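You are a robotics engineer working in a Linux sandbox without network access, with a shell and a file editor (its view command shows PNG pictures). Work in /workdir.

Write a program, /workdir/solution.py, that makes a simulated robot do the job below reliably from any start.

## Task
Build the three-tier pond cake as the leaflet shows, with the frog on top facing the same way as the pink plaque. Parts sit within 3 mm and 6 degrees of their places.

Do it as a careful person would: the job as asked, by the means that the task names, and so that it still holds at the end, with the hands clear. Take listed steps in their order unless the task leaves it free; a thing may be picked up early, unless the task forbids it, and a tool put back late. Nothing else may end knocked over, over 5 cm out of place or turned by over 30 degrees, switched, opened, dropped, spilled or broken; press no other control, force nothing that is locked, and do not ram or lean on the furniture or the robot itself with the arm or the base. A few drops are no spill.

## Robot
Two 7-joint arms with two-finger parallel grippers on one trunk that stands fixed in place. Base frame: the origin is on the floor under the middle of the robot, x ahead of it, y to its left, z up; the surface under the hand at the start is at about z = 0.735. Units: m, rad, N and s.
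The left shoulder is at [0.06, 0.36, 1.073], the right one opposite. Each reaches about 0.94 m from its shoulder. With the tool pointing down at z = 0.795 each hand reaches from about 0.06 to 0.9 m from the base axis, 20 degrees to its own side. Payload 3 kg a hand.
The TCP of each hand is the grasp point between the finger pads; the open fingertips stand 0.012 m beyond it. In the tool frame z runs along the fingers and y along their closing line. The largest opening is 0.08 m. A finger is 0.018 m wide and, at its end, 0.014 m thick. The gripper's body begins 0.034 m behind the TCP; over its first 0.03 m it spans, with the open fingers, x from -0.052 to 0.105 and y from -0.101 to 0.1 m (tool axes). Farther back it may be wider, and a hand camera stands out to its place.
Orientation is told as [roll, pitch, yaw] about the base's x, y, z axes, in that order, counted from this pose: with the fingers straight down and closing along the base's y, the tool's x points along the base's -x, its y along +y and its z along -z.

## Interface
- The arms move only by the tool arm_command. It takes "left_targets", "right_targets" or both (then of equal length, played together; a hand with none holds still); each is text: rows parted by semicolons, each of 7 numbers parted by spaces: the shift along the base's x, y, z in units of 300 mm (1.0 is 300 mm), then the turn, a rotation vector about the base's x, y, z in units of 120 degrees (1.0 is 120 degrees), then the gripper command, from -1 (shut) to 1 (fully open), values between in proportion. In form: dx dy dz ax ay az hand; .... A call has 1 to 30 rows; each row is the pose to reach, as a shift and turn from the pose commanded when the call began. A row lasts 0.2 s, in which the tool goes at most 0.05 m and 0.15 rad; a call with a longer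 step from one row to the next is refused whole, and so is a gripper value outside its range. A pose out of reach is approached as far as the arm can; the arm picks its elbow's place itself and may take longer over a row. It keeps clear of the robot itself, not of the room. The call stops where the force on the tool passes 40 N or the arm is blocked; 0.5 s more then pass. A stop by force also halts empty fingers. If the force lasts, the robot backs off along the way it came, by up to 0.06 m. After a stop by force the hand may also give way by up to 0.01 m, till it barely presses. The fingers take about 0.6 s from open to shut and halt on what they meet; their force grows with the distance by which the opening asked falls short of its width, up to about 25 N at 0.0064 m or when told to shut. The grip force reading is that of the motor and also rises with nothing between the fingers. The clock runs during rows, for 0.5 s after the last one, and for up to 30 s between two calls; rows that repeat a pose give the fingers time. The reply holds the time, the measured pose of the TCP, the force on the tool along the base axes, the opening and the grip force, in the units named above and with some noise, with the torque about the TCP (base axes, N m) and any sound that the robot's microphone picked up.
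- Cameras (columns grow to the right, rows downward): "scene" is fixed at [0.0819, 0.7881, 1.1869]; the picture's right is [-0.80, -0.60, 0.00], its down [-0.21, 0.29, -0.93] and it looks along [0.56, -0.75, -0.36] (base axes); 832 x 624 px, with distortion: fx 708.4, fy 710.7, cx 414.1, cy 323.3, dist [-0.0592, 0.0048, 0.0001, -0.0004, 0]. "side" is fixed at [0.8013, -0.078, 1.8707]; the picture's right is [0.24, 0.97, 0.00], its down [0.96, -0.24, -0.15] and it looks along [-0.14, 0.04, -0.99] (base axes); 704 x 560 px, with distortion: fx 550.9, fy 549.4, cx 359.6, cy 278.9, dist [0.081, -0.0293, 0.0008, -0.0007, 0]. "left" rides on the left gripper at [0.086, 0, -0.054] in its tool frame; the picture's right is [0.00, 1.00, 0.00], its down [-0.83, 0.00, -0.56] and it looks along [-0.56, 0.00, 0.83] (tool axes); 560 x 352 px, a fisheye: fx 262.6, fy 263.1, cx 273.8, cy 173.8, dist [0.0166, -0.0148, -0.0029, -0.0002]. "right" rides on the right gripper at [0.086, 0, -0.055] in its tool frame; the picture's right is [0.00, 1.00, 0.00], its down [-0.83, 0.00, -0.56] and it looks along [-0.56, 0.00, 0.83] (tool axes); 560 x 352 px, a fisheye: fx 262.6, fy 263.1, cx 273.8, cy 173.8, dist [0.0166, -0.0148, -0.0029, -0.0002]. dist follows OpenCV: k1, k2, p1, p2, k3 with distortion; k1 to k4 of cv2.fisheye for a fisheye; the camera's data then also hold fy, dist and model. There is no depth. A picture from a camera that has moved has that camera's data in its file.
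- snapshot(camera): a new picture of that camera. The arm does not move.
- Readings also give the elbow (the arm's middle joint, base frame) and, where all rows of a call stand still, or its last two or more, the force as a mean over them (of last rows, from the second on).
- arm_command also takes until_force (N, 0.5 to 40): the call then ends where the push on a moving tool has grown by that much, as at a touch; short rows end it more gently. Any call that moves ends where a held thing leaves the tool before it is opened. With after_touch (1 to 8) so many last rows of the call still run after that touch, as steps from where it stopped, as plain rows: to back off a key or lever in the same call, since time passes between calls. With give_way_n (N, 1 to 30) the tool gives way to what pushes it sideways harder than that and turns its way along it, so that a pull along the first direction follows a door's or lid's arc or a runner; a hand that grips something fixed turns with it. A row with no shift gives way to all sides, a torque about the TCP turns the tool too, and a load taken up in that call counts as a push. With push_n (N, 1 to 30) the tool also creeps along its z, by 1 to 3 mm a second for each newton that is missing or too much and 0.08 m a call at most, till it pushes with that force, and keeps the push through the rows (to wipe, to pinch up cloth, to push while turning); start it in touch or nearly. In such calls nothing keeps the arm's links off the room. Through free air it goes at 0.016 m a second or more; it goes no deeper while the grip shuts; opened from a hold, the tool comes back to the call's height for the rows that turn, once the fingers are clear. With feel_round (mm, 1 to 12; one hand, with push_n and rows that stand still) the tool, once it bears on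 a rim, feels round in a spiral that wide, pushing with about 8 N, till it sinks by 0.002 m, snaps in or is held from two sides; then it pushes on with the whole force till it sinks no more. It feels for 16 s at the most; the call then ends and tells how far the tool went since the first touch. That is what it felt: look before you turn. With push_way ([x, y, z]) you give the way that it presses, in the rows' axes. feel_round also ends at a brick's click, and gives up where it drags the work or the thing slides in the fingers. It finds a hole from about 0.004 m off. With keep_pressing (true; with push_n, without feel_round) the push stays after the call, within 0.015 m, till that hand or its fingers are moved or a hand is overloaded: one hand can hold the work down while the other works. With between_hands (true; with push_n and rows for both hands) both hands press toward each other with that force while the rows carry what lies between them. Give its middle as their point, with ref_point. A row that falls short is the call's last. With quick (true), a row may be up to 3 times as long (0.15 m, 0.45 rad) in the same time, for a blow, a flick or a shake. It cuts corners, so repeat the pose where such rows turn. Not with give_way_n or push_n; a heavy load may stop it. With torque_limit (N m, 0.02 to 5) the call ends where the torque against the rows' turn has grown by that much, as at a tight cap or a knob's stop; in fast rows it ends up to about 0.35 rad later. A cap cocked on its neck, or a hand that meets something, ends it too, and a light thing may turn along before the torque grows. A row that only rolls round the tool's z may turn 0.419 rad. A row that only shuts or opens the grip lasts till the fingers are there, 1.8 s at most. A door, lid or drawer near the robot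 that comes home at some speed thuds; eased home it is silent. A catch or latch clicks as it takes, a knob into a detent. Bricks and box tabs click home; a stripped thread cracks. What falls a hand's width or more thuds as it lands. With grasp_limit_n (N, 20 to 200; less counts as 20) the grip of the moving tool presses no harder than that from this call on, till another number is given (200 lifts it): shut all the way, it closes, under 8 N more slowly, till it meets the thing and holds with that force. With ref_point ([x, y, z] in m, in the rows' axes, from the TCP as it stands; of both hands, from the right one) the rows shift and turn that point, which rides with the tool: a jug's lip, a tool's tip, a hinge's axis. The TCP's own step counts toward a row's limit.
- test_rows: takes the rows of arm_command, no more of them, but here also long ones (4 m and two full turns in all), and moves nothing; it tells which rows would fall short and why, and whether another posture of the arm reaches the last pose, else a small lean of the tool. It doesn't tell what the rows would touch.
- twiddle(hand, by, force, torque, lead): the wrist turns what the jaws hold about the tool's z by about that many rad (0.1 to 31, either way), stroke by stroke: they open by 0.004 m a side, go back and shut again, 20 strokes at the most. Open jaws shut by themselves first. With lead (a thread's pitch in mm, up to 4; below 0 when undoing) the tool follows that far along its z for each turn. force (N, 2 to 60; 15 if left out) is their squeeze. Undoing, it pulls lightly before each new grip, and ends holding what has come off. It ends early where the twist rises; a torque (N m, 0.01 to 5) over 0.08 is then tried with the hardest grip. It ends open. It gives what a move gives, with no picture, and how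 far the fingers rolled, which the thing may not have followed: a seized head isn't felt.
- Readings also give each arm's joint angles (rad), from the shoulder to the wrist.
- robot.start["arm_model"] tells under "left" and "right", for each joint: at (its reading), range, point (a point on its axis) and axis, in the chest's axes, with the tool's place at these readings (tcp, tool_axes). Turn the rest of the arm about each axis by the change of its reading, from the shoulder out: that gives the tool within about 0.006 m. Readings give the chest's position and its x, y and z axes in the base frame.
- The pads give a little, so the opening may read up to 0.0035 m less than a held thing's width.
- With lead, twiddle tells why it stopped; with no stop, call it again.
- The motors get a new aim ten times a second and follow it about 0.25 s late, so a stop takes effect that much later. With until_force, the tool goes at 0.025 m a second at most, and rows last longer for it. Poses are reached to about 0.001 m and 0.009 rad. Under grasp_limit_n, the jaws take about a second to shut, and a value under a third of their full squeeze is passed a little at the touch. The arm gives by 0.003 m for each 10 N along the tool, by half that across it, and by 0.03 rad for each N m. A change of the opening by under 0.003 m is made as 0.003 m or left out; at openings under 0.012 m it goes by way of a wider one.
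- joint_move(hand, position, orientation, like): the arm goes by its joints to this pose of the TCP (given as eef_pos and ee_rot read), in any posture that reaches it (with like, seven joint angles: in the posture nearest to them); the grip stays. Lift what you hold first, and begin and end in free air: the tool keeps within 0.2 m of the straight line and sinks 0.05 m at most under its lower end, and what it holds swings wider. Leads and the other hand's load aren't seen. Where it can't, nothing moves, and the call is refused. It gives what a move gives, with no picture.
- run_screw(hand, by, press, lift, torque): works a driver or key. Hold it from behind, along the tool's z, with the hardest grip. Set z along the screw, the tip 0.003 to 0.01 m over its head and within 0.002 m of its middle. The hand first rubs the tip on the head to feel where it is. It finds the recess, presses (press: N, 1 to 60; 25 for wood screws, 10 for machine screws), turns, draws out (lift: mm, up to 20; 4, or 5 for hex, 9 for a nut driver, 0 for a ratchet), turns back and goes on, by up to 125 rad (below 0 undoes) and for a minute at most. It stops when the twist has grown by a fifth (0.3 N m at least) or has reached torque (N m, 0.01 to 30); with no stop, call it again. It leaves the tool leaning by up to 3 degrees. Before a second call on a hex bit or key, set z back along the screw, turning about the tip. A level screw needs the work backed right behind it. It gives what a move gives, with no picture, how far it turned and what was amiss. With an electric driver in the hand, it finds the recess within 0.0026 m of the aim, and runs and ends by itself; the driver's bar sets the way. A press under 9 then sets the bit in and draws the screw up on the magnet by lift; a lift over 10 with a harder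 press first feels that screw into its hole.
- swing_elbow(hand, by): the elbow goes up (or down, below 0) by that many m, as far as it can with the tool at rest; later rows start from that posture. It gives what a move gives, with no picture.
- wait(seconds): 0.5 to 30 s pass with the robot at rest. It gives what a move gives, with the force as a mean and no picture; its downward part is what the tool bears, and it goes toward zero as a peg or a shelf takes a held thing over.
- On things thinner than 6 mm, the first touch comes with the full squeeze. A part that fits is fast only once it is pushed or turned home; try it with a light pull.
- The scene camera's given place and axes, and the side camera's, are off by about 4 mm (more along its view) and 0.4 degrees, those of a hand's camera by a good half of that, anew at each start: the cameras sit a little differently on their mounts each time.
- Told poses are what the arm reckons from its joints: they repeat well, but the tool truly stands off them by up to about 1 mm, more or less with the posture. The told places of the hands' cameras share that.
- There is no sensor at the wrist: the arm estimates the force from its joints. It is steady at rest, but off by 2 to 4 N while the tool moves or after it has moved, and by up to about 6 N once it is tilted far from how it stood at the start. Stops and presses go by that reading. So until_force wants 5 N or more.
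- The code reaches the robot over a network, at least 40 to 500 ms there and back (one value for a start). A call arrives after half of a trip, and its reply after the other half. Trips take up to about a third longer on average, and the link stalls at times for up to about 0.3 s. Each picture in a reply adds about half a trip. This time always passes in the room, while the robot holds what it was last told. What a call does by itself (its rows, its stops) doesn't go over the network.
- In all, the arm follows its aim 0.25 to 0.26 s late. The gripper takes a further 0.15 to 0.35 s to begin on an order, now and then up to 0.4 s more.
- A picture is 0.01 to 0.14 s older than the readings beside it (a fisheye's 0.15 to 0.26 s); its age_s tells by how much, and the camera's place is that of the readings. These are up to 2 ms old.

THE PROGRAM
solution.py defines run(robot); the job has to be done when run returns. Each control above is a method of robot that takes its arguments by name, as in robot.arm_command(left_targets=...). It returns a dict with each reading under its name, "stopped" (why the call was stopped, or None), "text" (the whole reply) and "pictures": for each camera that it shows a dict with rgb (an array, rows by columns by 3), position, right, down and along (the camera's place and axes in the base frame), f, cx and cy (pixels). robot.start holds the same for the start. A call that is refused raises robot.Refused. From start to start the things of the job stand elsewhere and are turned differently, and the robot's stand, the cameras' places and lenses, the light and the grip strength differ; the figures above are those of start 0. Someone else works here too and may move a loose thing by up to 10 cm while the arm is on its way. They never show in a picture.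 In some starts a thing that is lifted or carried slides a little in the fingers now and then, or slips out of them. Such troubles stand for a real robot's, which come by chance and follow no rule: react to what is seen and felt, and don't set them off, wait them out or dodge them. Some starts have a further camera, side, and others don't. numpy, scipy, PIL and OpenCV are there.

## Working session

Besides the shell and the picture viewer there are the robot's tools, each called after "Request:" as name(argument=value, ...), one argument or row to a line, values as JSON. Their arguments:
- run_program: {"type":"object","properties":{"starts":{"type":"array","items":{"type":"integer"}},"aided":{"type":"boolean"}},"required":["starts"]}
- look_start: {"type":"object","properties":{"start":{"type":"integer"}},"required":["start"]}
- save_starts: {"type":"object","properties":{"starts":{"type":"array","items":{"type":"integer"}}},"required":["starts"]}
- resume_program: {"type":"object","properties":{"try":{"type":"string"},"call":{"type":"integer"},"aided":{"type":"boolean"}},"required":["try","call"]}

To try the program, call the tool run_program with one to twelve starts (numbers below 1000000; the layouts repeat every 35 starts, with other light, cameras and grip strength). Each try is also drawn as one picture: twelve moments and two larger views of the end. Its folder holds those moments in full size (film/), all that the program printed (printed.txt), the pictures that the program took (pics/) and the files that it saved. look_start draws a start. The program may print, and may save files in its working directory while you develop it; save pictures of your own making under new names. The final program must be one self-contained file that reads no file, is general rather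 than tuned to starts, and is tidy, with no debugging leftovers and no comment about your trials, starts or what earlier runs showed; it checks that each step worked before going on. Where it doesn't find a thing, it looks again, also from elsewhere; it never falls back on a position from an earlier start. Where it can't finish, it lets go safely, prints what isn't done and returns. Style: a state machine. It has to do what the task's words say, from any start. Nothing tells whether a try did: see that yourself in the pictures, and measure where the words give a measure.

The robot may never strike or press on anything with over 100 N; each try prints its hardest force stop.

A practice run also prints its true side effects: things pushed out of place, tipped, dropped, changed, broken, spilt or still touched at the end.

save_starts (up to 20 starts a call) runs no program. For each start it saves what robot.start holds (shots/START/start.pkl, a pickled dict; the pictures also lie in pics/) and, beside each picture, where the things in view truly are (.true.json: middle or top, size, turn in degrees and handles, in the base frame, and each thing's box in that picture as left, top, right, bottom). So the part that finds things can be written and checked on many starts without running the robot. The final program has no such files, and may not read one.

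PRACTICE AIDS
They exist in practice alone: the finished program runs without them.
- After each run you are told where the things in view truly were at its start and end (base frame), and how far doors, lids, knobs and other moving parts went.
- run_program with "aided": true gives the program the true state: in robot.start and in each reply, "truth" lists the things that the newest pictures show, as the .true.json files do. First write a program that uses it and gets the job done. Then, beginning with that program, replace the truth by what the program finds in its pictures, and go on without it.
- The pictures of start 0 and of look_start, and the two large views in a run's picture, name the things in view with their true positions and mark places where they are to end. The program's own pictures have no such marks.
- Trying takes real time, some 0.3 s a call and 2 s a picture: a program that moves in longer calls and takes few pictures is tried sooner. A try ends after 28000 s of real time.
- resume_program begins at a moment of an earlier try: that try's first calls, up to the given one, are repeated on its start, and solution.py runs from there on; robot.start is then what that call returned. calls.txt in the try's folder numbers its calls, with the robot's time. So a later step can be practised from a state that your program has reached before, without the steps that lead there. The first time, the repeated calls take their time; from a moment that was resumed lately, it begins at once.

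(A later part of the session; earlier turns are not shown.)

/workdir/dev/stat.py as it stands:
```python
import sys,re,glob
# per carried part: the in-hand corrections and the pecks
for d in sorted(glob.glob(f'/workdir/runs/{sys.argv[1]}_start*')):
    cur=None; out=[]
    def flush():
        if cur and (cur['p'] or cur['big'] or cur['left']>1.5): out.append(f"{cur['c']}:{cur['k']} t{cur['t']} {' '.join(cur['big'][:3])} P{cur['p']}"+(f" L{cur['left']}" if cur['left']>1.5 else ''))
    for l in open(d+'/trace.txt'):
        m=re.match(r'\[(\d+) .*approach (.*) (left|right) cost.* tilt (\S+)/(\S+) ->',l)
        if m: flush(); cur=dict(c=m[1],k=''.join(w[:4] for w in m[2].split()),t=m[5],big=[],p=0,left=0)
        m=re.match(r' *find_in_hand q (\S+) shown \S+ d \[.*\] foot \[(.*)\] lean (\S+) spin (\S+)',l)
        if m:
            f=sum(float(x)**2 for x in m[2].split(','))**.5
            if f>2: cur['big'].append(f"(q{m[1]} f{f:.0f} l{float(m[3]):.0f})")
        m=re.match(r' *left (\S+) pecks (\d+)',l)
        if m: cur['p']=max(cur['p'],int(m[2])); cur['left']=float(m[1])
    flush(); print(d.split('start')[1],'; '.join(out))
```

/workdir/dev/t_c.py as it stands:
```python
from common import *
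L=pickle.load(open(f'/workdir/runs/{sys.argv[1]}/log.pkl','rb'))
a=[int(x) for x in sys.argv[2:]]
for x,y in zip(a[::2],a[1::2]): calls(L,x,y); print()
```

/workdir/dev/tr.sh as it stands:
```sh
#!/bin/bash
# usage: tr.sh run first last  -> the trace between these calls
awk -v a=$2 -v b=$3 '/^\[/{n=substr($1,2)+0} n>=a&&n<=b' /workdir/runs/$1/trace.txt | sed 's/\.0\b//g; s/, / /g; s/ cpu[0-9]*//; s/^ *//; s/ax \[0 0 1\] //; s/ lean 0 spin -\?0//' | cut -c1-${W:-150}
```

Request:
run_program(
  starts=[7,26,1,3,4,6,8,9,10,11,13,14],
)

```text
start 7: the program ran to its end; ended at 855 s after 537 calls; force stops 0; side effects: none; picture: runs/018_start7/film.png
truly, at the start (base frame, m): large show cake middle [0.733, -0.091, 0.771], turned -89.0 degrees; cake pillar middle [0.66, 0.374, 0.765], turned -162.0 degrees; cake pillar middle [0.681, 0.124, 0.765], turned -164.0 degrees; cake pillar middle [0.549, 0.097, 0.765], turned 157.0 degrees; cake pillar middle [0.945, 0.319, 0.765], turned -65.0 degrees; middle cake tier middle [0.917, 0.161, 0.787], turned 157.0 degrees; small cake tier middle [0.809, 0.335, 0.76], turned 121.0 degrees; lily pad middle [0.551, 0.184, 0.742], turned -165.0 degrees; sugar frog middle [0.54, -0.26, 0.754], turned 40.0 degrees; white sugar lily middle [0.563, -0.157, 0.753], turned -82.0 degrees; pink sugar lily middle [0.625, -0.342, 0.755], turned 154.0 degrees; yellow sugar lily middle [0.795, -0.504, 0.755], turned -26.0 degrees; white sugar lily middle [0.606, -0.268, 0.753], turned 179.0 degrees; yellow sugar lily middle [0.568, -0.507, 0.755], turned 108.0 degrees; white sugar lily middle [0.577, -0.452, 0.753], turned 77.0 degrees; pink sugar lily middle [0.735, -0.553, 0.755], turned 108.0 degrees
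truly, at the end (base frame, m): large show cake middle [0.733, -0.091, 0.771], turned -89.0 degrees; cake pillar middle [0.704, -0.122, 0.821], turned 64.0 degrees; cake pillar middle [0.702, -0.062, 0.821], turned -178.0 degrees; cake pillar middle [0.764, -0.121, 0.821], turned 158.0 degrees; cake pillar middle [0.763, -0.06, 0.821], turned -142.0 degrees; middle cake tier middle [0.733, -0.091, 0.894], turned 91.0 degrees; small cake tier middle [0.734, -0.091, 0.957], turned 33.0 degrees; lily pad middle [0.734, -0.091, 0.975], turned 167.0 degrees; sugar frog middle [0.734, -0.092, 0.99], turned -88.0 degrees; white sugar lily middle [0.777, -0.09, 0.9], turned -78.0 degrees; pink sugar lily middle [0.75, -0.179, 0.811], turned 58.0 degrees; yellow sugar lily middle [0.675, -0.024, 0.811], turned -47.0 degrees; white sugar lily middle [0.734, -0.134, 0.9], turned 73.0 degrees; yellow sugar lily middle [0.677, -0.16, 0.811], turned 104.0 degrees; white sugar lily middle [0.733, -0.049, 0.9], turned 178.0 degrees; pink sugar lily middle [0.747, -0.003, 0.811], turned 143.0 degrees
535 The pond cake is built.
535 calls 538 wall 3205 in calls 1258

start 26: the program ran to its end; ended at 988 s after 623 calls; force stops 0; side effects: none; picture: runs/018_start26/film.png
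truly, at the start (base frame, m): large show cake middle [0.735, 0.02, 0.771], turned -90.0 degrees; cake pillar middle [0.562, 0.157, 0.765], turned 48.0 degrees; cake pillar middle [0.72, 0.224, 0.765], turned -144.0 degrees; cake pillar middle [0.664, 0.283, 0.765], turned 58.0 degrees; cake pillar middle [0.653, 0.449, 0.745], turned 169.0 degrees; middle cake tier middle [0.895, 0.277, 0.787], turned -26.0 degrees; small cake tier middle [0.812, 0.415, 0.76], turned 3.0 degrees; lily pad middle [0.539, 0.368, 0.742], turned -4.0 degrees; sugar frog middle [0.531, -0.178, 0.754], turned -54.0 degrees; white sugar lily middle [0.566, 0.058, 0.753], turned 21.0 degrees; pink sugar lily middle [0.576, -0.253, 0.755], turned 58.0 degrees; yellow sugar lily middle [0.591, -0.322, 0.755], turned -141.0 degrees; white sugar lily middle [0.545, -0.006, 0.753], turned -74.0 degrees; yellow sugar lily middle [0.78, -0.427, 0.755], turned -120.0 degrees; white sugar lily middle [0.664, -0.466, 0.753], turned 7.0 degrees; pink sugar lily middle [0.85, -0.322, 0.755], turned -82.0 degrees
truly, at the end (base frame, m): large show cake middle [0.735, 0.02, 0.771], turned -90.0 degrees; cake pillar middle [0.765, -0.011, 0.821], turned -116.0 degrees; cake pillar middle [0.704, -0.01, 0.821], turned -174.0 degrees; cake pillar middle [0.766, 0.05, 0.821], turned 103.0 degrees; cake pillar middle [0.705, 0.051, 0.821], turned 102.0 degrees; middle cake tier middle [0.735, 0.02, 0.894], turned -1.0 degrees; small cake tier middle [0.735, 0.02, 0.957], turned -58.0 degrees; lily pad middle [0.735, 0.019, 0.975], turned 70.0 degrees; sugar frog middle [0.735, 0.019, 0.99], turned -90.0 degrees; white sugar lily middle [0.778, 0.019, 0.9], turned 73.0 degrees; pink sugar lily middle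 [0.751, 0.107, 0.811], turned 72.0 degrees; yellow sugar lily middle [0.678, -0.048, 0.811], turned -108.0 degrees; white sugar lily middle [0.736, 0.063, 0.9], turned -138.0 degrees; yellow sugar lily middle [0.678, 0.088, 0.811], turned -49.0 degrees; white sugar lily middle [0.735, -0.023, 0.9], turned 0.0 degrees; pink sugar lily middle [0.646, 0.02, 0.811], turned -77.0 degrees
622 The pond cake is built.
622 calls 624 wall 3360 in calls 1429

start 1: the simulator could not run this start; take another

start 3: the program ran to its end; ended at 899 s after 556 calls; force stops 0; side effects: none; picture: runs/018_start3/film.png
truly, at the start (base frame, m): large show cake middle [0.685, 0.02, 0.771], turned -90.0 degrees; cake pillar middle [0.707, 0.344, 0.765], turned 106.0 degrees; cake pillar middle [0.516, 0.367, 0.765], turned -167.0 degrees; cake pillar middle [0.669, 0.26, 0.765], turned 1.0 degrees; cake pillar middle [0.488, 0.408, 0.765], turned -164.0 degrees; middle cake tier middle [0.811, 0.248, 0.787], turned 176.0 degrees; small cake tier middle [0.907, 0.395, 0.76], turned -171.0 degrees; lily pad middle [0.474, 0.227, 0.742], turned -9.0 degrees; sugar frog middle [0.517, -0.125, 0.754], turned 43.0 degrees; white sugar lily middle [0.566, -0.33, 0.753], turned -72.0 degrees; pink sugar lily middle [0.48, -0.027, 0.755], turned -168.0 degrees; yellow sugar lily middle [0.559, -0.236, 0.755], turned -146.0 degrees; white sugar lily middle [0.512, -0.472, 0.753], turned 78.0 degrees; yellow sugar lily middle [0.681, -0.473, 0.755], turned -131.0 degrees; white sugar lily middle [0.508, -0.218, 0.753], turned -50.0 degrees; pink sugar lily middle [0.788, -0.329, 0.755], turned -51.0 degrees
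truly, at the end (base frame, m): large show cake middle [0.685, 0.02, 0.771], turned -90.0 degrees; cake pillar middle [0.716, -0.011, 0.821], turned 77.0 degrees; cake pillar middle [0.655, -0.01, 0.821], turned 164.0 degrees; cake pillar middle [0.716, 0.05, 0.821], turned -28.0 degrees; cake pillar middle [0.655, 0.05, 0.821], turned -165.0 degrees; middle cake tier middle [0.685, 0.02, 0.894], turned 180.0 degrees; small cake tier middle [0.685, 0.019, 0.957], turned -96.0 degrees; lily pad middle [0.685, 0.019, 0.975], turned -25.0 degrees; sugar frog middle [0.685, 0.019, 0.99], turned -90.0 degrees; white sugar lily middle [0.728, 0.02, 0.9], turned -48.0 degrees; pink sugar lily middle [0.7, 0.108, 0.811], turned -48.0 degrees; yellow sugar lily middle [0.627, -0.049, 0.811], turned -124.0 degrees; white sugar lily middle [0.685, -0.023, 0.9], turned -78.0 degrees; yellow sugar lily middle [0.628, 0.088, 0.811], turned -63.0 degrees; white sugar lily middle [0.686, 0.063, 0.9], turned 11.0 degrees; pink sugar lily middle [0.596, 0.02, 0.811], turned -33.0 degrees
554 The pond cake is built.
554 calls 557 wall 3278 in calls 1343

start 4: the simulator could not run this start; take another

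start 6: the program ran to its end; ended at 726 s after 374 calls; force stops 0; side effects: pond pillar2 on the floor; picture: runs/018_start6/film.png
truly, at the start (base frame, m): large show cake middle [0.662, -0.042, 0.771], turned -91.0 degrees; cake pillar middle [0.641, 0.355, 0.765], turned 66.0 degrees; cake pillar middle [0.644, 0.264, 0.765], turned -130.0 degrees; cake pillar middle [0.484, 0.12, 0.765], turned 177.0 degrees; cake pillar middle [0.506, 0.252, 0.765], turned 53.0 degrees; middle cake tier middle [0.751, 0.218, 0.787], turned -87.0 degrees; small cake tier middle [0.938, 0.319, 0.76], turned 151.0 degrees; lily pad middle [0.509, 0.399, 0.742], turned 102.0 degrees; sugar frog middle [0.491, -0.023, 0.754], turned 128.0 degrees; white sugar lily middle [0.798, -0.201, 0.746], turned 94.0 degrees; pink sugar lily middle [0.491, -0.133, 0.755], turned 67.0 degrees; yellow sugar lily middle [0.67, -0.504, 0.755], turned -39.0 degrees; white sugar lily middle [0.507, -0.306, 0.753], turned -170.0 degrees; yellow sugar lily middle [0.501, -0.376, 0.755], turned 9.0 degrees; white sugar lily middle [0.61, -0.522, 0.746], turned -70.0 degrees; pink sugar lily middle [0.803, -0.266, 0.755], turned -121.0 degrees
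truly, at the end (base frame, m): large show cake middle [0.662, -0.042, 0.771], turned -91.0 degrees; cake pillar middle [0.632, -0.011, 0.821], turned 21.0 degrees; cake pillar middle [0.631, -0.072, 0.821], turned -160.0 degrees; cake pillar middle [0.25, 0.093, 0.01], turned 134.0 degrees; cake pillar middle [0.693, -0.011, 0.821], turned 83.0 degrees; middle cake tier middle [0.751, 0.218, 0.787], turned -87.0 degrees; small cake tier middle [0.938, 0.319, 0.76], turned 151.0 degrees; lily pad middle [0.509, 0.399, 0.742], turned 102.0 degrees; sugar frog middle [0.491, -0.023, 0.754], turned 128.0 degrees; white sugar lily middle [0.798, -0.201, 0.746], turned 94.0 degrees; pink sugar lily middle [0.491, -0.133, 0.755], turned 67.0 degrees; yellow sugar lily middle [0.67, -0.504, 0.755], turned -39.0 degrees; white sugar lily middle [0.507, -0.306, 0.753], turned -170.0 degrees; yellow sugar lily middle [0.501, -0.376, 0.755], turned 9.0 degrees; white sugar lily middle [0.61, -0.522, 0.746], turned -70.0 degrees; pink sugar lily middle [0.803, -0.266, 0.755], turned -121.0 degrees
88 Setback: the right arm did not get there: stopped in row 4 (right hand): the held thing left the tool; the commanded pose is now the measured one
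89 The pillar is not where it should be.
372 Step 2 can't be done: a part is missing or can't be got at.
372 Not done: pillar (step 2), bulrush (step 3), bulrush (step 3), bulrush (step 3), pink lily (step 4), pink lily (step 4), pink lily (step 4), yellow lily (step 4), yellow lily (step 4), middle tier (step 5), white lily (step 6), white lily (step 6), white lily (step 6), white lily (step 6), small tier (step 7), lily pad (step 8), frog (step 9).
372 calls 375 wall 2750 in calls 862

start 8: the program ran to its end; ended at 940 s after 571 calls; force stops 0; side effects: none; picture: runs/018_start8/film.png
truly, at the start (base frame, m): large show cake middle [0.635, 0.02, 0.771], turned -90.0 degrees; cake pillar middle [0.653, 0.474, 0.765], turned 78.0 degrees; cake pillar middle [0.435, 0.153, 0.765], turned -97.0 degrees; cake pillar middle [0.472, -0.024, 0.765], turned 121.0 degrees; cake pillar middle [0.628, 0.292, 0.765], turned 76.0 degrees; middle cake tier middle [0.765, 0.296, 0.787], turned -81.0 degrees; small cake tier middle [0.453, 0.298, 0.76], turned -3.0 degrees; lily pad middle [0.629, 0.372, 0.742], turned 87.0 degrees; sugar frog middle [0.468, -0.356, 0.754], turned 88.0 degrees; white sugar lily middle [0.462, -0.174, 0.753], turned 93.0 degrees; pink sugar lily middle [0.444, -0.089, 0.755], turned -31.0 degrees; yellow sugar lily middle [0.762, -0.154, 0.755], turned -55.0 degrees; white sugar lily middle [0.673, -0.437, 0.746], turned 4.0 degrees; yellow sugar lily middle [0.541, -0.474, 0.755], turned 67.0 degrees; white sugar lily middle [0.535, -0.207, 0.753], turned -141.0 degrees; pink sugar lily middle [0.526, -0.308, 0.755], turned 160.0 degrees
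truly, at the end (base frame, m): large show cake middle [0.635, 0.02, 0.771], turned -90.0 degrees; cake pillar middle [0.666, -0.01, 0.821], turned 123.0 degrees; cake pillar middle [0.666, 0.051, 0.821], turned -112.0 degrees; cake pillar middle [0.605, 0.051, 0.821], turned 120.0 degrees; cake pillar middle [0.605, -0.01, 0.821], turned 45.0 degrees; middle cake tier middle [0.635, 0.021, 0.894], turned -90.0 degrees; small cake tier middle [0.635, 0.02, 0.957], turned -3.0 degrees; lily pad middle [0.635, 0.02, 0.975], turned 57.0 degrees; sugar frog middle [0.635, 0.021, 0.99], turned -90.0 degrees; white sugar lily middle [0.679, 0.021, 0.9], turned 72.0 degrees; pink sugar lily middle [0.546, 0.02, 0.811], turned -48.0 degrees; yellow sugar lily middle [0.578, -0.048, 0.811], turned -18.0 degrees; white sugar lily middle [0.635, -0.022, 0.9], turned -135.0 degrees; yellow sugar lily middle [0.578, 0.088, 0.811], turned 117.0 degrees; white sugar lily middle [0.635, 0.064, 0.9], turned -63.0 degrees; pink sugar lily middle [0.65, 0.108, 0.811], turned -78.0 degrees
569 The pond cake is built.
569 calls 572 wall 3331 in calls 1364

start 9: the simulator could not run this start; take another

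start 10: the simulator could not run this start; take another

start 11: the program ran to its end; ended at 853 s after 525 calls; force stops 0; side effects: none; picture: runs/018_start11/film.png
truly, at the start (base frame, m): large show cake middle [0.586, -0.074, 0.771], turned -90.0 degrees; cake pillar middle [0.41, 0.203, 0.765], turned -45.0 degrees; cake pillar middle [0.43, 0.064, 0.765], turned -70.0 degrees; cake pillar middle [0.623, 0.335, 0.765], turned -20.0 degrees; cake pillar middle [0.427, 0.006, 0.765], turned 80.0 degrees; middle cake tier middle [0.808, 0.064, 0.787], turned -4.0 degrees; small cake tier middle [0.749, 0.272, 0.76], turned -45.0 degrees; lily pad middle [0.621, 0.225, 0.742], turned 5.0 degrees; sugar frog middle [0.452, -0.464, 0.754], turned 131.0 degrees; white sugar lily middle [0.37, -0.022, 0.753], turned 151.0 degrees; pink sugar lily middle [0.396, -0.426, 0.755], turned -96.0 degrees; yellow sugar lily middle [0.497, -0.533, 0.755], turned -95.0 degrees; white sugar lily middle [0.502, -0.576, 0.753], turned -171.0 degrees; yellow sugar lily middle [0.677, -0.572, 0.755], turned -173.0 degrees; white sugar lily middle [0.419, -0.348, 0.753], turned 71.0 degrees; pink sugar lily middle [0.397, -0.203, 0.755], turned 118.0 degrees
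truly, at the end (base frame, m): large show cake middle [0.586, -0.074, 0.771], turned -90.0 degrees; cake pillar middle [0.617, -0.104, 0.821], turned -75.0 degrees; cake pillar middle [0.617, -0.044, 0.821], turned -101.0 degrees; cake pillar middle [0.556, -0.043, 0.821], turned 55.0 degrees; cake pillar middle [0.556, -0.104, 0.821], turned 65.0 degrees; middle cake tier middle [0.587, -0.074, 0.894], turned 0.0 degrees; small cake tier middle [0.587, -0.074, 0.957], turned -75.0 degrees; lily pad middle [0.587, -0.074, 0.975], turned -24.0 degrees; sugar frog middle [0.587, -0.074, 0.99], turned -90.0 degrees; white sugar lily middle [0.631, -0.073, 0.9], turned 116.0 degrees; pink sugar lily middle [0.497, -0.074, 0.811], turned 58.0 degrees; yellow sugar lily middle [0.529, -0.006, 0.811], turned -63.0 degrees; white sugar lily middle [0.587, -0.031, 0.9], turned -153.0 degrees; yellow sugar lily middle [0.529, -0.142, 0.811], turned -32.0 degrees; white sugar lily middle [0.588, -0.116, 0.9], turned 131.0 degrees; pink sugar lily middle [0.601, 0.014, 0.811], turned 147.0 degrees
522 The pond cake is built.
522 calls 526 wall 3180 in calls 1247

start 13: the program ran to its end; ended at 834 s after 521 calls; force stops 0; side effects: none; picture: runs/018_start13/film.png
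truly, at the start (base frame, m): large show cake middle [0.734, -0.043, 0.771], turned -93.0 degrees; cake pillar middle [0.69, 0.295, 0.765], turned 19.0 degrees; cake pillar middle [0.548, 0.084, 0.765], turned 24.0 degrees; cake pillar middle [0.701, 0.149, 0.765], turned 69.0 degrees; cake pillar middle [0.858, 0.405, 0.765], turned 110.0 degrees; middle cake tier middle [0.896, 0.297, 0.787], turned -90.0 degrees; small cake tier middle [0.582, 0.407, 0.76], turned -52.0 degrees; lily pad middle [0.549, 0.179, 0.742], turned -75.0 degrees; sugar frog middle [0.547, 0.019, 0.754], turned 55.0 degrees; white sugar lily middle [0.54, -0.087, 0.753], turned -59.0 degrees; pink sugar lily middle [0.583, -0.374, 0.755], turned -156.0 degrees; yellow sugar lily middle [0.578, -0.261, 0.755], turned 49.0 degrees; white sugar lily middle [0.837, -0.34, 0.753], turned 64.0 degrees; yellow sugar lily middle [0.862, -0.454, 0.755], turned -177.0 degrees; white sugar lily middle [0.598, -0.513, 0.753], turned -164.0 degrees; pink sugar lily middle [0.572, -0.319, 0.755], turned 142.0 degrees
truly, at the end (base frame, m): large show cake middle [0.734, -0.043, 0.771], turned -93.0 degrees; cake pillar middle [0.705, -0.011, 0.821], turned -30.0 degrees; cake pillar middle [0.762, -0.075, 0.821], turned 21.0 degrees; cake pillar middle [0.701, -0.072, 0.821], turned 50.0 degrees; cake pillar middle [0.766, -0.014, 0.821], turned 17.0 degrees; middle cake tier middle [0.733, -0.043, 0.894], turned -93.0 degrees; small cake tier middle [0.733, -0.043, 0.957], turned 169.0 degrees; lily pad middle [0.732, -0.043, 0.975], turned 131.0 degrees; sugar frog middle [0.732, -0.043, 0.99], turned -93.0 degrees; white sugar lily middle [0.735, 0.0, 0.9], turned -126.0 degrees; pink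 sugar lily middle [0.754, 0.044, 0.811], turned 54.0 degrees; yellow sugar lily middle [0.673, -0.108, 0.811], turned 69.0 degrees; white sugar lily middle [0.69, -0.04, 0.9], turned 54.0 degrees; yellow sugar lily middle [0.681, 0.028, 0.811], turned 160.0 degrees; white sugar lily middle [0.73, -0.086, 0.9], turned 39.0 degrees; pink sugar lily middle [0.645, -0.038, 0.811], turned 99.0 degrees
520 The pond cake is built.
520 calls 522 wall 3169 in calls 1323

start 14: the program ran to its end; ended at 1076 s after 601 calls; force stops 0; side effects: none; picture: runs/018_start14/film.png
truly, at the start (base frame, m): large show cake middle [0.635, 0.02, 0.771], turned -90.0 degrees; cake pillar middle [0.476, 0.469, 0.765], turned 151.0 degrees; cake pillar middle [0.762, 0.477, 0.765], turned -122.0 degrees; cake pillar middle [0.443, 0.076, 0.765], turned -144.0 degrees; cake pillar middle [0.452, -0.055, 0.765], turned -80.0 degrees; middle cake tier middle [0.63, 0.255, 0.787], turned -110.0 degrees; small cake tier middle [0.818, 0.223, 0.76], turned -30.0 degrees; lily pad middle [0.618, 0.407, 0.742], turned -7.0 degrees; sugar frog middle [0.478, -0.346, 0.754], turned 168.0 degrees; white sugar lily middle [0.785, -0.248, 0.746], turned -68.0 degrees; pink sugar lily middle [0.464, 0.015, 0.755], turned 83.0 degrees; yellow sugar lily middle [0.722, -0.116, 0.748], turned 10.0 degrees; white sugar lily middle [0.577, -0.135, 0.753], turned 68.0 degrees; yellow sugar lily middle [0.484, -0.17, 0.755], turned 167.0 degrees; white sugar lily middle [0.704, -0.482, 0.753], turned -73.0 degrees; pink sugar lily middle [0.629, -0.407, 0.755], turned -47.0 degrees
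truly, at the end (base frame, m): large show cake middle [0.635, 0.02, 0.771], turned -90.0 degrees; cake pillar middle [0.605, 0.05, 0.821], turned -165.0 degrees; cake pillar middle [0.605, -0.011, 0.821], turned -77.0 degrees; cake pillar middle [0.666, 0.05, 0.821], turned -130.0 degrees; cake pillar middle [0.666, -0.011, 0.821], turned -64.0 degrees; middle cake tier middle [0.636, 0.02, 0.894], turned -90.0 degrees; small cake tier middle [0.636, 0.02, 0.957], turned -45.0 degrees; lily pad middle [0.636, 0.02, 0.975], turned -37.0 degrees; sugar frog middle [0.636, 0.02, 0.99], turned -91.0 degrees; white sugar lily middle [0.636, -0.023, 0.9], turned -19.0 degrees; pink sugar lily middle [0.65, 0.108, 0.811], turned 109.0 degrees; yellow sugar lily middle [0.578, -0.048, 0.811], turned -63.0 degrees; white sugar lily middle [0.636, 0.062, 0.9], turned -64.0 degrees; yellow sugar lily middle [0.578, 0.088, 0.811], turned -168.0 degrees; white sugar lily middle [0.593, 0.02, 0.9], turned 12.0 degrees; pink sugar lily middle [0.546, 0.02, 0.811], turned -77.0 degrees
600 The pond cake is built.
600 calls 602 wall 3451 in calls 1571
```

```bash
cd /workdir; export OPENBLAS_NUM_THREADS=1; python dev/stat.py 018; dev/tr.sh 018_start6 78 92 | head -14;  python dev/t_c.py 018_start6 82 93 | cut -c1-150; python dev/t_c.py 017_start12 483 489 | cut -c1-150; tail -1 runs/018_start3/trace.txt; grep cpu runs/018_start3/trace.txt | tail -1
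```

```text
1 
10 
11 309:pinklily t-0  P2; 403:whitlily t-0  P1; 450:smaltier t-0 (q0.61 f4 l1) P0
13 270:yelllily t12  P2; 320:yelllily t-12  P2; 410:whitlily t12 (q0.77 f2 l1) P0
14 312:yelllily t-68  P0 L1.9; 333:yelllily t-0  P1
26 106:pill t66  P1; 292:pinklily t12  P2; 322:pinklily t12  P2; 350:pinklily t12  P2; 450:whitlily t66  P4
3 266:yelllily t-12  P2 L3.4; 297:pinklily t-0 (q0.58 f5 l1) P1
4 
6 
7 447:smaltier t12 (q0.62 f3 l2) P4
8 279:pinklily t-12  P2; 328:yelllily t-0  P2; 394:whitlily t66  P4
9 
[79 t210] plan 
[79 t210] approach pillar right cost 0.1 [485.8 122.6 735] yaw 0 tilt -0/-0 -> [-30 30]
confirm pillar q 0.96 shown 1.00 d [-1.8 -2.4 -0] foot [-1.8 -2.4 -0]
identify pillar at [486 123 735] from 167 v84 q 0.96 [484.1 120.2 735] yaw -0
[84 t223] grasp 
confirm pillar q 0.96 shown 1.00 d [-0.9 -1.4 -0] foot [-0.9 -1.4 -0]
opening 19.7
[88 t230] carry 
Setback: the right arm did not get there: stopped in row 4 (right hand): the held thing left the tool; the commanded pose is now the measured one
[89 t232] recover 
The pillar is not where it should be.
[92 t237] relocate 
refit large cake True d [-0.5 -0.1 0] foot [-0.5 -0.1 0] q 1.01 shown 1.00
82 arm_c approach r 3 {} t222.1 [485.4 122.7 854.6] [0.    0.    0.846] F [ 1.  -0.4  1.5] o31.9 
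83 arm_c approach r 2 {} t223.2 [486.1 122.3 825.2] [0.    0.    0.846] F [ 0.1 -0.4  0.8] o31.9 
84 snap right ('approach', 'pillar')
85 arm_c grasp r 2 {} t225.1 [484.1 120.1 825.2] [0.    0.    0.846] F [0.3 0.2 0.8] o31.9 
86 arm_c grasp r 10 {'until_force': 9} t227.9 [484.  119.8 779.8] [0.    0.    0.846] F [ 0.3 -0.6  0.6] o31.9 
87 snap right ('grasp', 'pillar')
88 arm_c grasp r 3 {} t230.5 [483.9 119.8 779.9] [0.    0.    0.846] F [ 0.3 -0.6  0.5] o19.7 
89 arm_c carry r 4 {} t232.0 [484.5 119.  878.3] [0.004 0.004 0.846] F [0.5 0.6 0.5] o9.9 stopped in row 4 (right hand): the held thing left the tool;
90 wait recover r 1 {} t233.2 [484.  119.6 879. ] [0.004 0.004 0.846] F [0.4 0.5 0.8] o0.0 
91 arm_c recover r 3 {} t235.1 [484.  119.6 878.9] [0.003 0.004 0.845] F [0.4 0.5 0.8] o31.9 
92 arm_c recover r 5 {} t236.9 [484.3 118.8 938.9] [0.007 0.008 0.845] F [-0.2  0.   0.5] o31.9 

483 arm_c grasp l 10 {'until_force': 9} t754.8 [637.4 383.1 751.2] [0.    0.208 1.089] F [ 0.8 -0.4  0.7] o64.1 
484 arm_c grasp l 2 {} t755.9 [637.3 383.1 751.1] [0.    0.208 1.089] F [ 0.8 -0.3  0.6] o64.1 
485 snap left ('grasp', 'lily pad')
486 arm_c grasp l 3 {} t758.5 [637.3 383.1 751.1] [0.    0.208 1.089] F [ 0.8 -0.3  0.6] o52.4 
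487 arm_c carry l 8 {} t760.9 [ 636.8  383.3 1001.1] [0.    0.208 1.091] F [ 0.  -1.3  0.9] o52.4 
488 joint carry l 1 {} t762.7 [ 646.2  142.3 1013.5] [-0.005  0.183  0.032] F [ 0.  -6.5  1. ] o0.0 stopped (left hand): the held thing left the tool;

calls 557 wall 3278 in calls 1343
[554 t894 cpu282] finish 
```

```bash
cd /workdir && for s in 1 4 9 10; do ls runs/018_start$s | tr '\n' ' '; tail -2 runs/018_start$s/trace.txt | cut -c1-100; done; grep -c identify runs/018_start6/trace.txt; grep "^\[" runs/018_start6/trace.txt | tail -5; grep "^\[.*\(survey\|plan\)" runs/018_start3/trace.txt | head -3;  cat /sys/fs/cgroup/memory.events 2>/dev/null | tr '\n' ' '; cat /sys/fs/cgroup/memory.peak 2>/dev/null
```

```text
pics printed.txt solution.py trace.txt world_27.pkl     identify pink lily at [401.0, -51.0, 735.0] from 198 v59 q 0.25 [404.1, -56.0, 735.0] ax [0.0, 0
    identify pink lily at [404.0, -56.0, 735.0] from 194 v59 q 0.25 [404.1, -56.0, 735.0] ax [0.0, 0
pics printed.txt solution.py trace.txt world_27.pkl     identify pink lily at [477.0, -167.0, 735.0] from 152 v63 q 0.47 [481.9, -167.1, 735.0] ax [0.0,
    identify pink lily at [589.0, -419.0, 735.0] from 172 v67 q 0.00 
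pics printed.txt solution.py trace.txt world_27.pkl     identify white lily at [549.0, -467.0, 735.0] from 173 v58 q 0.38 [550.7, -469.1, 735.0] ax [0.0
    identify white lily at [551.0, -469.0, 735.0] from 174 v58 q 0.39 [550.7, -469.0, 735.0] ax [0.0
pics printed.txt solution.py trace.txt world_27.pkl     identify white lily at [445.0, -383.0, 735.0] from 155 v58 q 0.48 [449.0, -383.5, 735.0] ax [0.0
    identify white lily at [449.0, -383.0, 735.0] from 156 v58 q 0.48 [449.0, -383.5, 735.0] ax [0.0
150
[367 t711 cpu256] insert 
[369 t716 cpu256] release 
[371 t720 cpu256] verify 
[372 t720 cpu256] plan 
[372 t720 cpu257] finish 
[26 t39 cpu6] survey 
[81 t150 cpu133] plan 
[99 t218 cpu217] plan 
```

```bash
cd /workdir; wc -l src/*.py; cat src/a_base.py src/b_view.py
```

```text
   105 src/a_base.py
   122 src/b_view.py
   131 src/c_shape.py
   141 src/d_fit.py
   157 src/e_parts.py
   170 src/f_arm.py
   407 src/g_world.py
   373 src/h_plan.py
   398 src/i_job.py
  2004 total
"""Builds the three-tier pond cake of the leaflet with two arms and their hand cameras."""
import itertools
from collections import namedtuple
from dataclasses import dataclass, replace
from functools import cached_property

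import cv2
import numpy as np
from scipy import ndimage
from scipy.linalg import expm
from scipy.optimize import linear_sum_assignment
from scipy.spatial.transform import Rotation

MM = 0.001
DEG = np.pi / 180
UP = np.array([0.0, 0.0, 1.0])
TABLE_Z = 0.735
HANDS = ("left", "right")


class Trouble(Exception):
    """A step did not work out."""


class NoWay(Trouble):
    """An arm has no free way to its goal."""


# ---------------------------------------------------------------- geometry

def unit(v):
    return v / (np.linalg.norm(v, axis=-1, keepdims=True) + 1e-12)


def dot(a, b):
    return (a * b).sum(-1)


def turn(vector):
    return Rotation.from_rotvec(vector).as_matrix()


def euler(order, *angles):
    """Rotations about the turning axes, in this order, for arrays of angles."""
    angles = np.stack(np.broadcast_arrays(*angles), -1)
    return Rotation.from_euler(order, angles.reshape(-1, len(order))).as_matrix().reshape(angles.shape[:-1] + (3, 3))


def heading(angle):
    """The level unit vector(s) at this angle from the base's x."""
    return np.stack([np.cos(angle), np.sin(angle), np.zeros_like(angle)], -1)


def wrap(angle):
    return (angle + np.pi) % (2 * np.pi) - np.pi


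def frame(position=(0, 0, 0), rotation=np.eye(3)):
    """A pose, or an array of them, as 4 x 4 matrices."""
    f = np.zeros(np.broadcast_shapes(np.shape(position)[:-1], rotation.shape[:-2]) + (4, 4))
    f[..., :3, :3], f[..., :3, 3], f[..., 3, 3] = rotation, position, 1
    return f


def standing(x, y, z, yaw=0.0):
    return frame((x, y, z), turn(UP * yaw))


def apply(f, points):
    """The points (n x 3) of a frame, or of each of an array of frames, in the frame's parent."""
    return points @ np.swapaxes(f[..., :3, :3], -1, -2) + f[..., None, :3, 3]


def shifted(f, shift):
    return frame(f[..., :3, 3] + shift, f[..., :3, :3])


def at_height(f, z):
    return shifted(f, UP * (z - f[2, 3]))


def bearing_of(direction):
    return np.arctan2(direction[1], direction[0])


def yaw_of(f):
    return bearing_of(f[:3, 0])


def tilt_of(tool):
    return np.arctan2(-tool[2, 0], -tool[2, 2])


def gap(a, b):
    """The level distance between two points."""
    return float(np.hypot(a[0] - b[0], a[1] - b[1]))


def grid(*axes):
    return np.stack(np.meshgrid(*axes, indexing="ij"), -1)


def tool_axes(yaw, tilt, roll=0.0):
    """The tool's axes. At yaw 0 the camera is on the robot's side; a positive tilt lowers it."""
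    return euler("ZYX", yaw, np.negative(tilt), roll) @ np.diag([-1.0, 1.0, -1.0])


# ---------------------------------------------------------------- pictures

# Hue from, hue to (degrees), least and greatest saturation.
COLOURS = {
    "teal": (155, 200, 0.22, 1.0),
    "white": (0, 360, 0.0, 0.33),
    "yellow": (42, 66, 0.55, 1.0),
    "pink": (310, 360, 0.18, 1.0),
    "green": (75, 150, 0.25, 1.0),
    "brown": (3, 30, 0.45, 1.0),
}
SHARP = 0.6


class View:
    """A picture of an arm's camera, with that camera's pose and lens."""

    def __init__(self, picture, arm):
        self.hand, self.tool, self.opening = arm.hand, arm.tool, arm.opening
        self.pose = arm.tool @ arm.camera
        self.rgb = np.asarray(picture["rgb"], np.uint8)
        self.focal = np.array([picture["f"], picture["fy"]])
        self.centre = np.array([picture["cx"], picture["cy"]])
        self.bend = np.r_[picture["dist"][3::-1], 1]
        self.grains = {}

    @property
    def eye(self):
        return self.pose[:3, 3]

    def project(self, points):
        c = (points - self.eye) @ self.pose[:3, :3]
        r = np.hypot(c[..., 0], c[..., 1]) + 1e-12
        angle = np.minimum(np.arctan2(r, c[..., 2]), 1.35)
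        return c[..., :2] * (angle * np.polyval(self.bend, angle ** 2) / r)[..., None] * self.focal + self.centre

    @staticmethod
    def sample(image, pixels):
        """The image's values at these pixels (any shape of array), 0 outside it."""
        flat = np.asarray(pixels, np.float32).reshape(-1, 2)
        padded = np.zeros((-(-len(flat) // 1024) * 1024 + 1024, 2), np.float32)
        padded[:len(flat)] = flat
        values = cv2.remap(image, padded.reshape(-1, 1024, 2), None, cv2.INTER_LINEAR)
        return values.reshape((-1,) + image.shape[2:])[:len(flat)].reshape(pixels.shape[:-1] + image.shape[2:])

    @cached_property
    def valid(self):
        """1 where the picture shows the room and not the lens's rim or the own hand."""
        height, width = self.rgb.shape[:2]
        mask = np.zeros((height, width), np.uint8)
        mask[2:-2, 2:-2] = 1
        off = (grid(np.arange(width), np.arange(height)) - self.centre) / self.focal
        mask[np.linalg.norm(off, axis=-1).T > 1.04] = 0
        for corners in hand_outline(self.opening):
            self.fill(mask, apply(self.tool, corners), 0)
        return mask.astype(np.float32)

    def fill(self, mask, points, value):
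        cv2.fillConvexPoly(mask, cv2.convexHull(np.round(self.project(points)).astype(np.int32)), value)

    @cached_property
    def tensor(self):
        """The structure tensor of the picture, in units of what counts as a faint edge."""
        image = cv2.GaussianBlur(np.sqrt(self.rgb.astype(np.float32) + 16), (0, 0), 0.6)
        gx, gy = cv2.Scharr(image, -1, 1, 0) / 32, cv2.Scharr(image, -1, 0, 1) / 32
        tensor = np.dstack([dot(gx, gx) - dot(gy, gy), 2 * dot(gx, gy), dot(gx, gx) + dot(gy, gy)])
        lit = (self.valid > 0) & (self.rgb.min(2) < 250)
        return tensor * self.valid[..., None] / (4 * np.percentile(tensor[..., 2][lit], 40) + 0.012)

    @cached_property
    def ridges(self):
        """The crest of each edge as a vector at twice the angle of its normal; all clear edges are equally strong."""
        doubled, strength = unit(self.tensor[..., :2]), np.sqrt(self.tensor[..., 2])
        across = 1.3 * heading(np.arctan2(doubled[..., 1], doubled[..., 0]) / 2)[..., :2]
        pixels = np.dstack(np.indices(strength.shape, np.float32)[::-1])
        beside = sum(cv2.remap(strength, pixels + side * across, None, cv2.INTER_LINEAR) for side in (1, -1)) / 2
        return 2 * doubled * np.clip((strength - beside) / (0.25 * strength + 0.5), 0, 1)[..., None]

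    def grain(self, blur):
        """The ridges, blurred by so many pixels."""
        if blur not in self.grains:
            self.grains[blur] = cv2.GaussianBlur(self.ridges, (0, 0), blur) * np.sqrt(blur / SHARP)
        return self.grains[blur]

    @cached_property
    def busy(self):
        """How strongly edges of several directions meet round each pixel."""
        spread = cv2.GaussianBlur(self.tensor / (self.tensor[..., 2:] + 3), (0, 0), 4)
        return spread[..., 2] - np.hypot(spread[..., 0], spread[..., 1])

    @cached_property
    def colours(self):
        """A mask for each colour, with the picture's commonest pale tint taken for grey."""
        image = cv2.GaussianBlur(self.rgb.astype(np.float32) / 255, (0, 0), 0.7)
        lit = (image.min(2) > 0.15) & (image.max(2) < 0.96) & (self.valid > 0)
        tints = np.log(image[lit][:, ::2] / image[lit][:, 1:2])
        counts, reds, blues = np.histogram2d(*tints.T, 40, [[-0.2, 0.3], [-0.3, 0.2]])
        red, blue = np.unravel_index(ndimage.gaussian_filter(counts, 1.5).argmax(), counts.shape)
        image /= np.exp([reds[red:red + 2].mean(), 0, blues[blue:blue + 2].mean()])
        hue, saturation, value = cv2.split(cv2.cvtColor(image, cv2.COLOR_RGB2HSV))
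        return {name: (hue >= first) & (hue <= last) & (saturation >= least) & (saturation <= most) & (value > 0.06)
                for name, (first, last, least, most) in COLOURS.items()}

    def colour(self, name):
        return self.colours[name] * self.valid

    def shows(self, points):
        return self.sample(self.valid, self.project(points)) > 0.9


def hand_outline(opening):
    """Point sets, in the tool's frame, whose hulls cover the hand in its own camera's picture."""
    half = opening / 2 / MM
    sets = [grid([-22, 23], [y, y + 26], [-34, -50]) for y in range(-104, 104, 26)]
    for side in (1, -1):
        y = side * half
        pad = grid([-10, 11], [y - side, y + side * 16], [13.5, -6]).reshape(-1, 3)
        root = grid([-13, 13], [y + side * 10, y + side * 28], [-20, -40]).reshape(-1, 3)
        sets += [pad, np.r_[grid([-10, 11], [y + side * 8, y + side * 17], [-4]).reshape(-1, 3), root]]
    return [s.reshape(-1, 3) * MM for s in sets]
```

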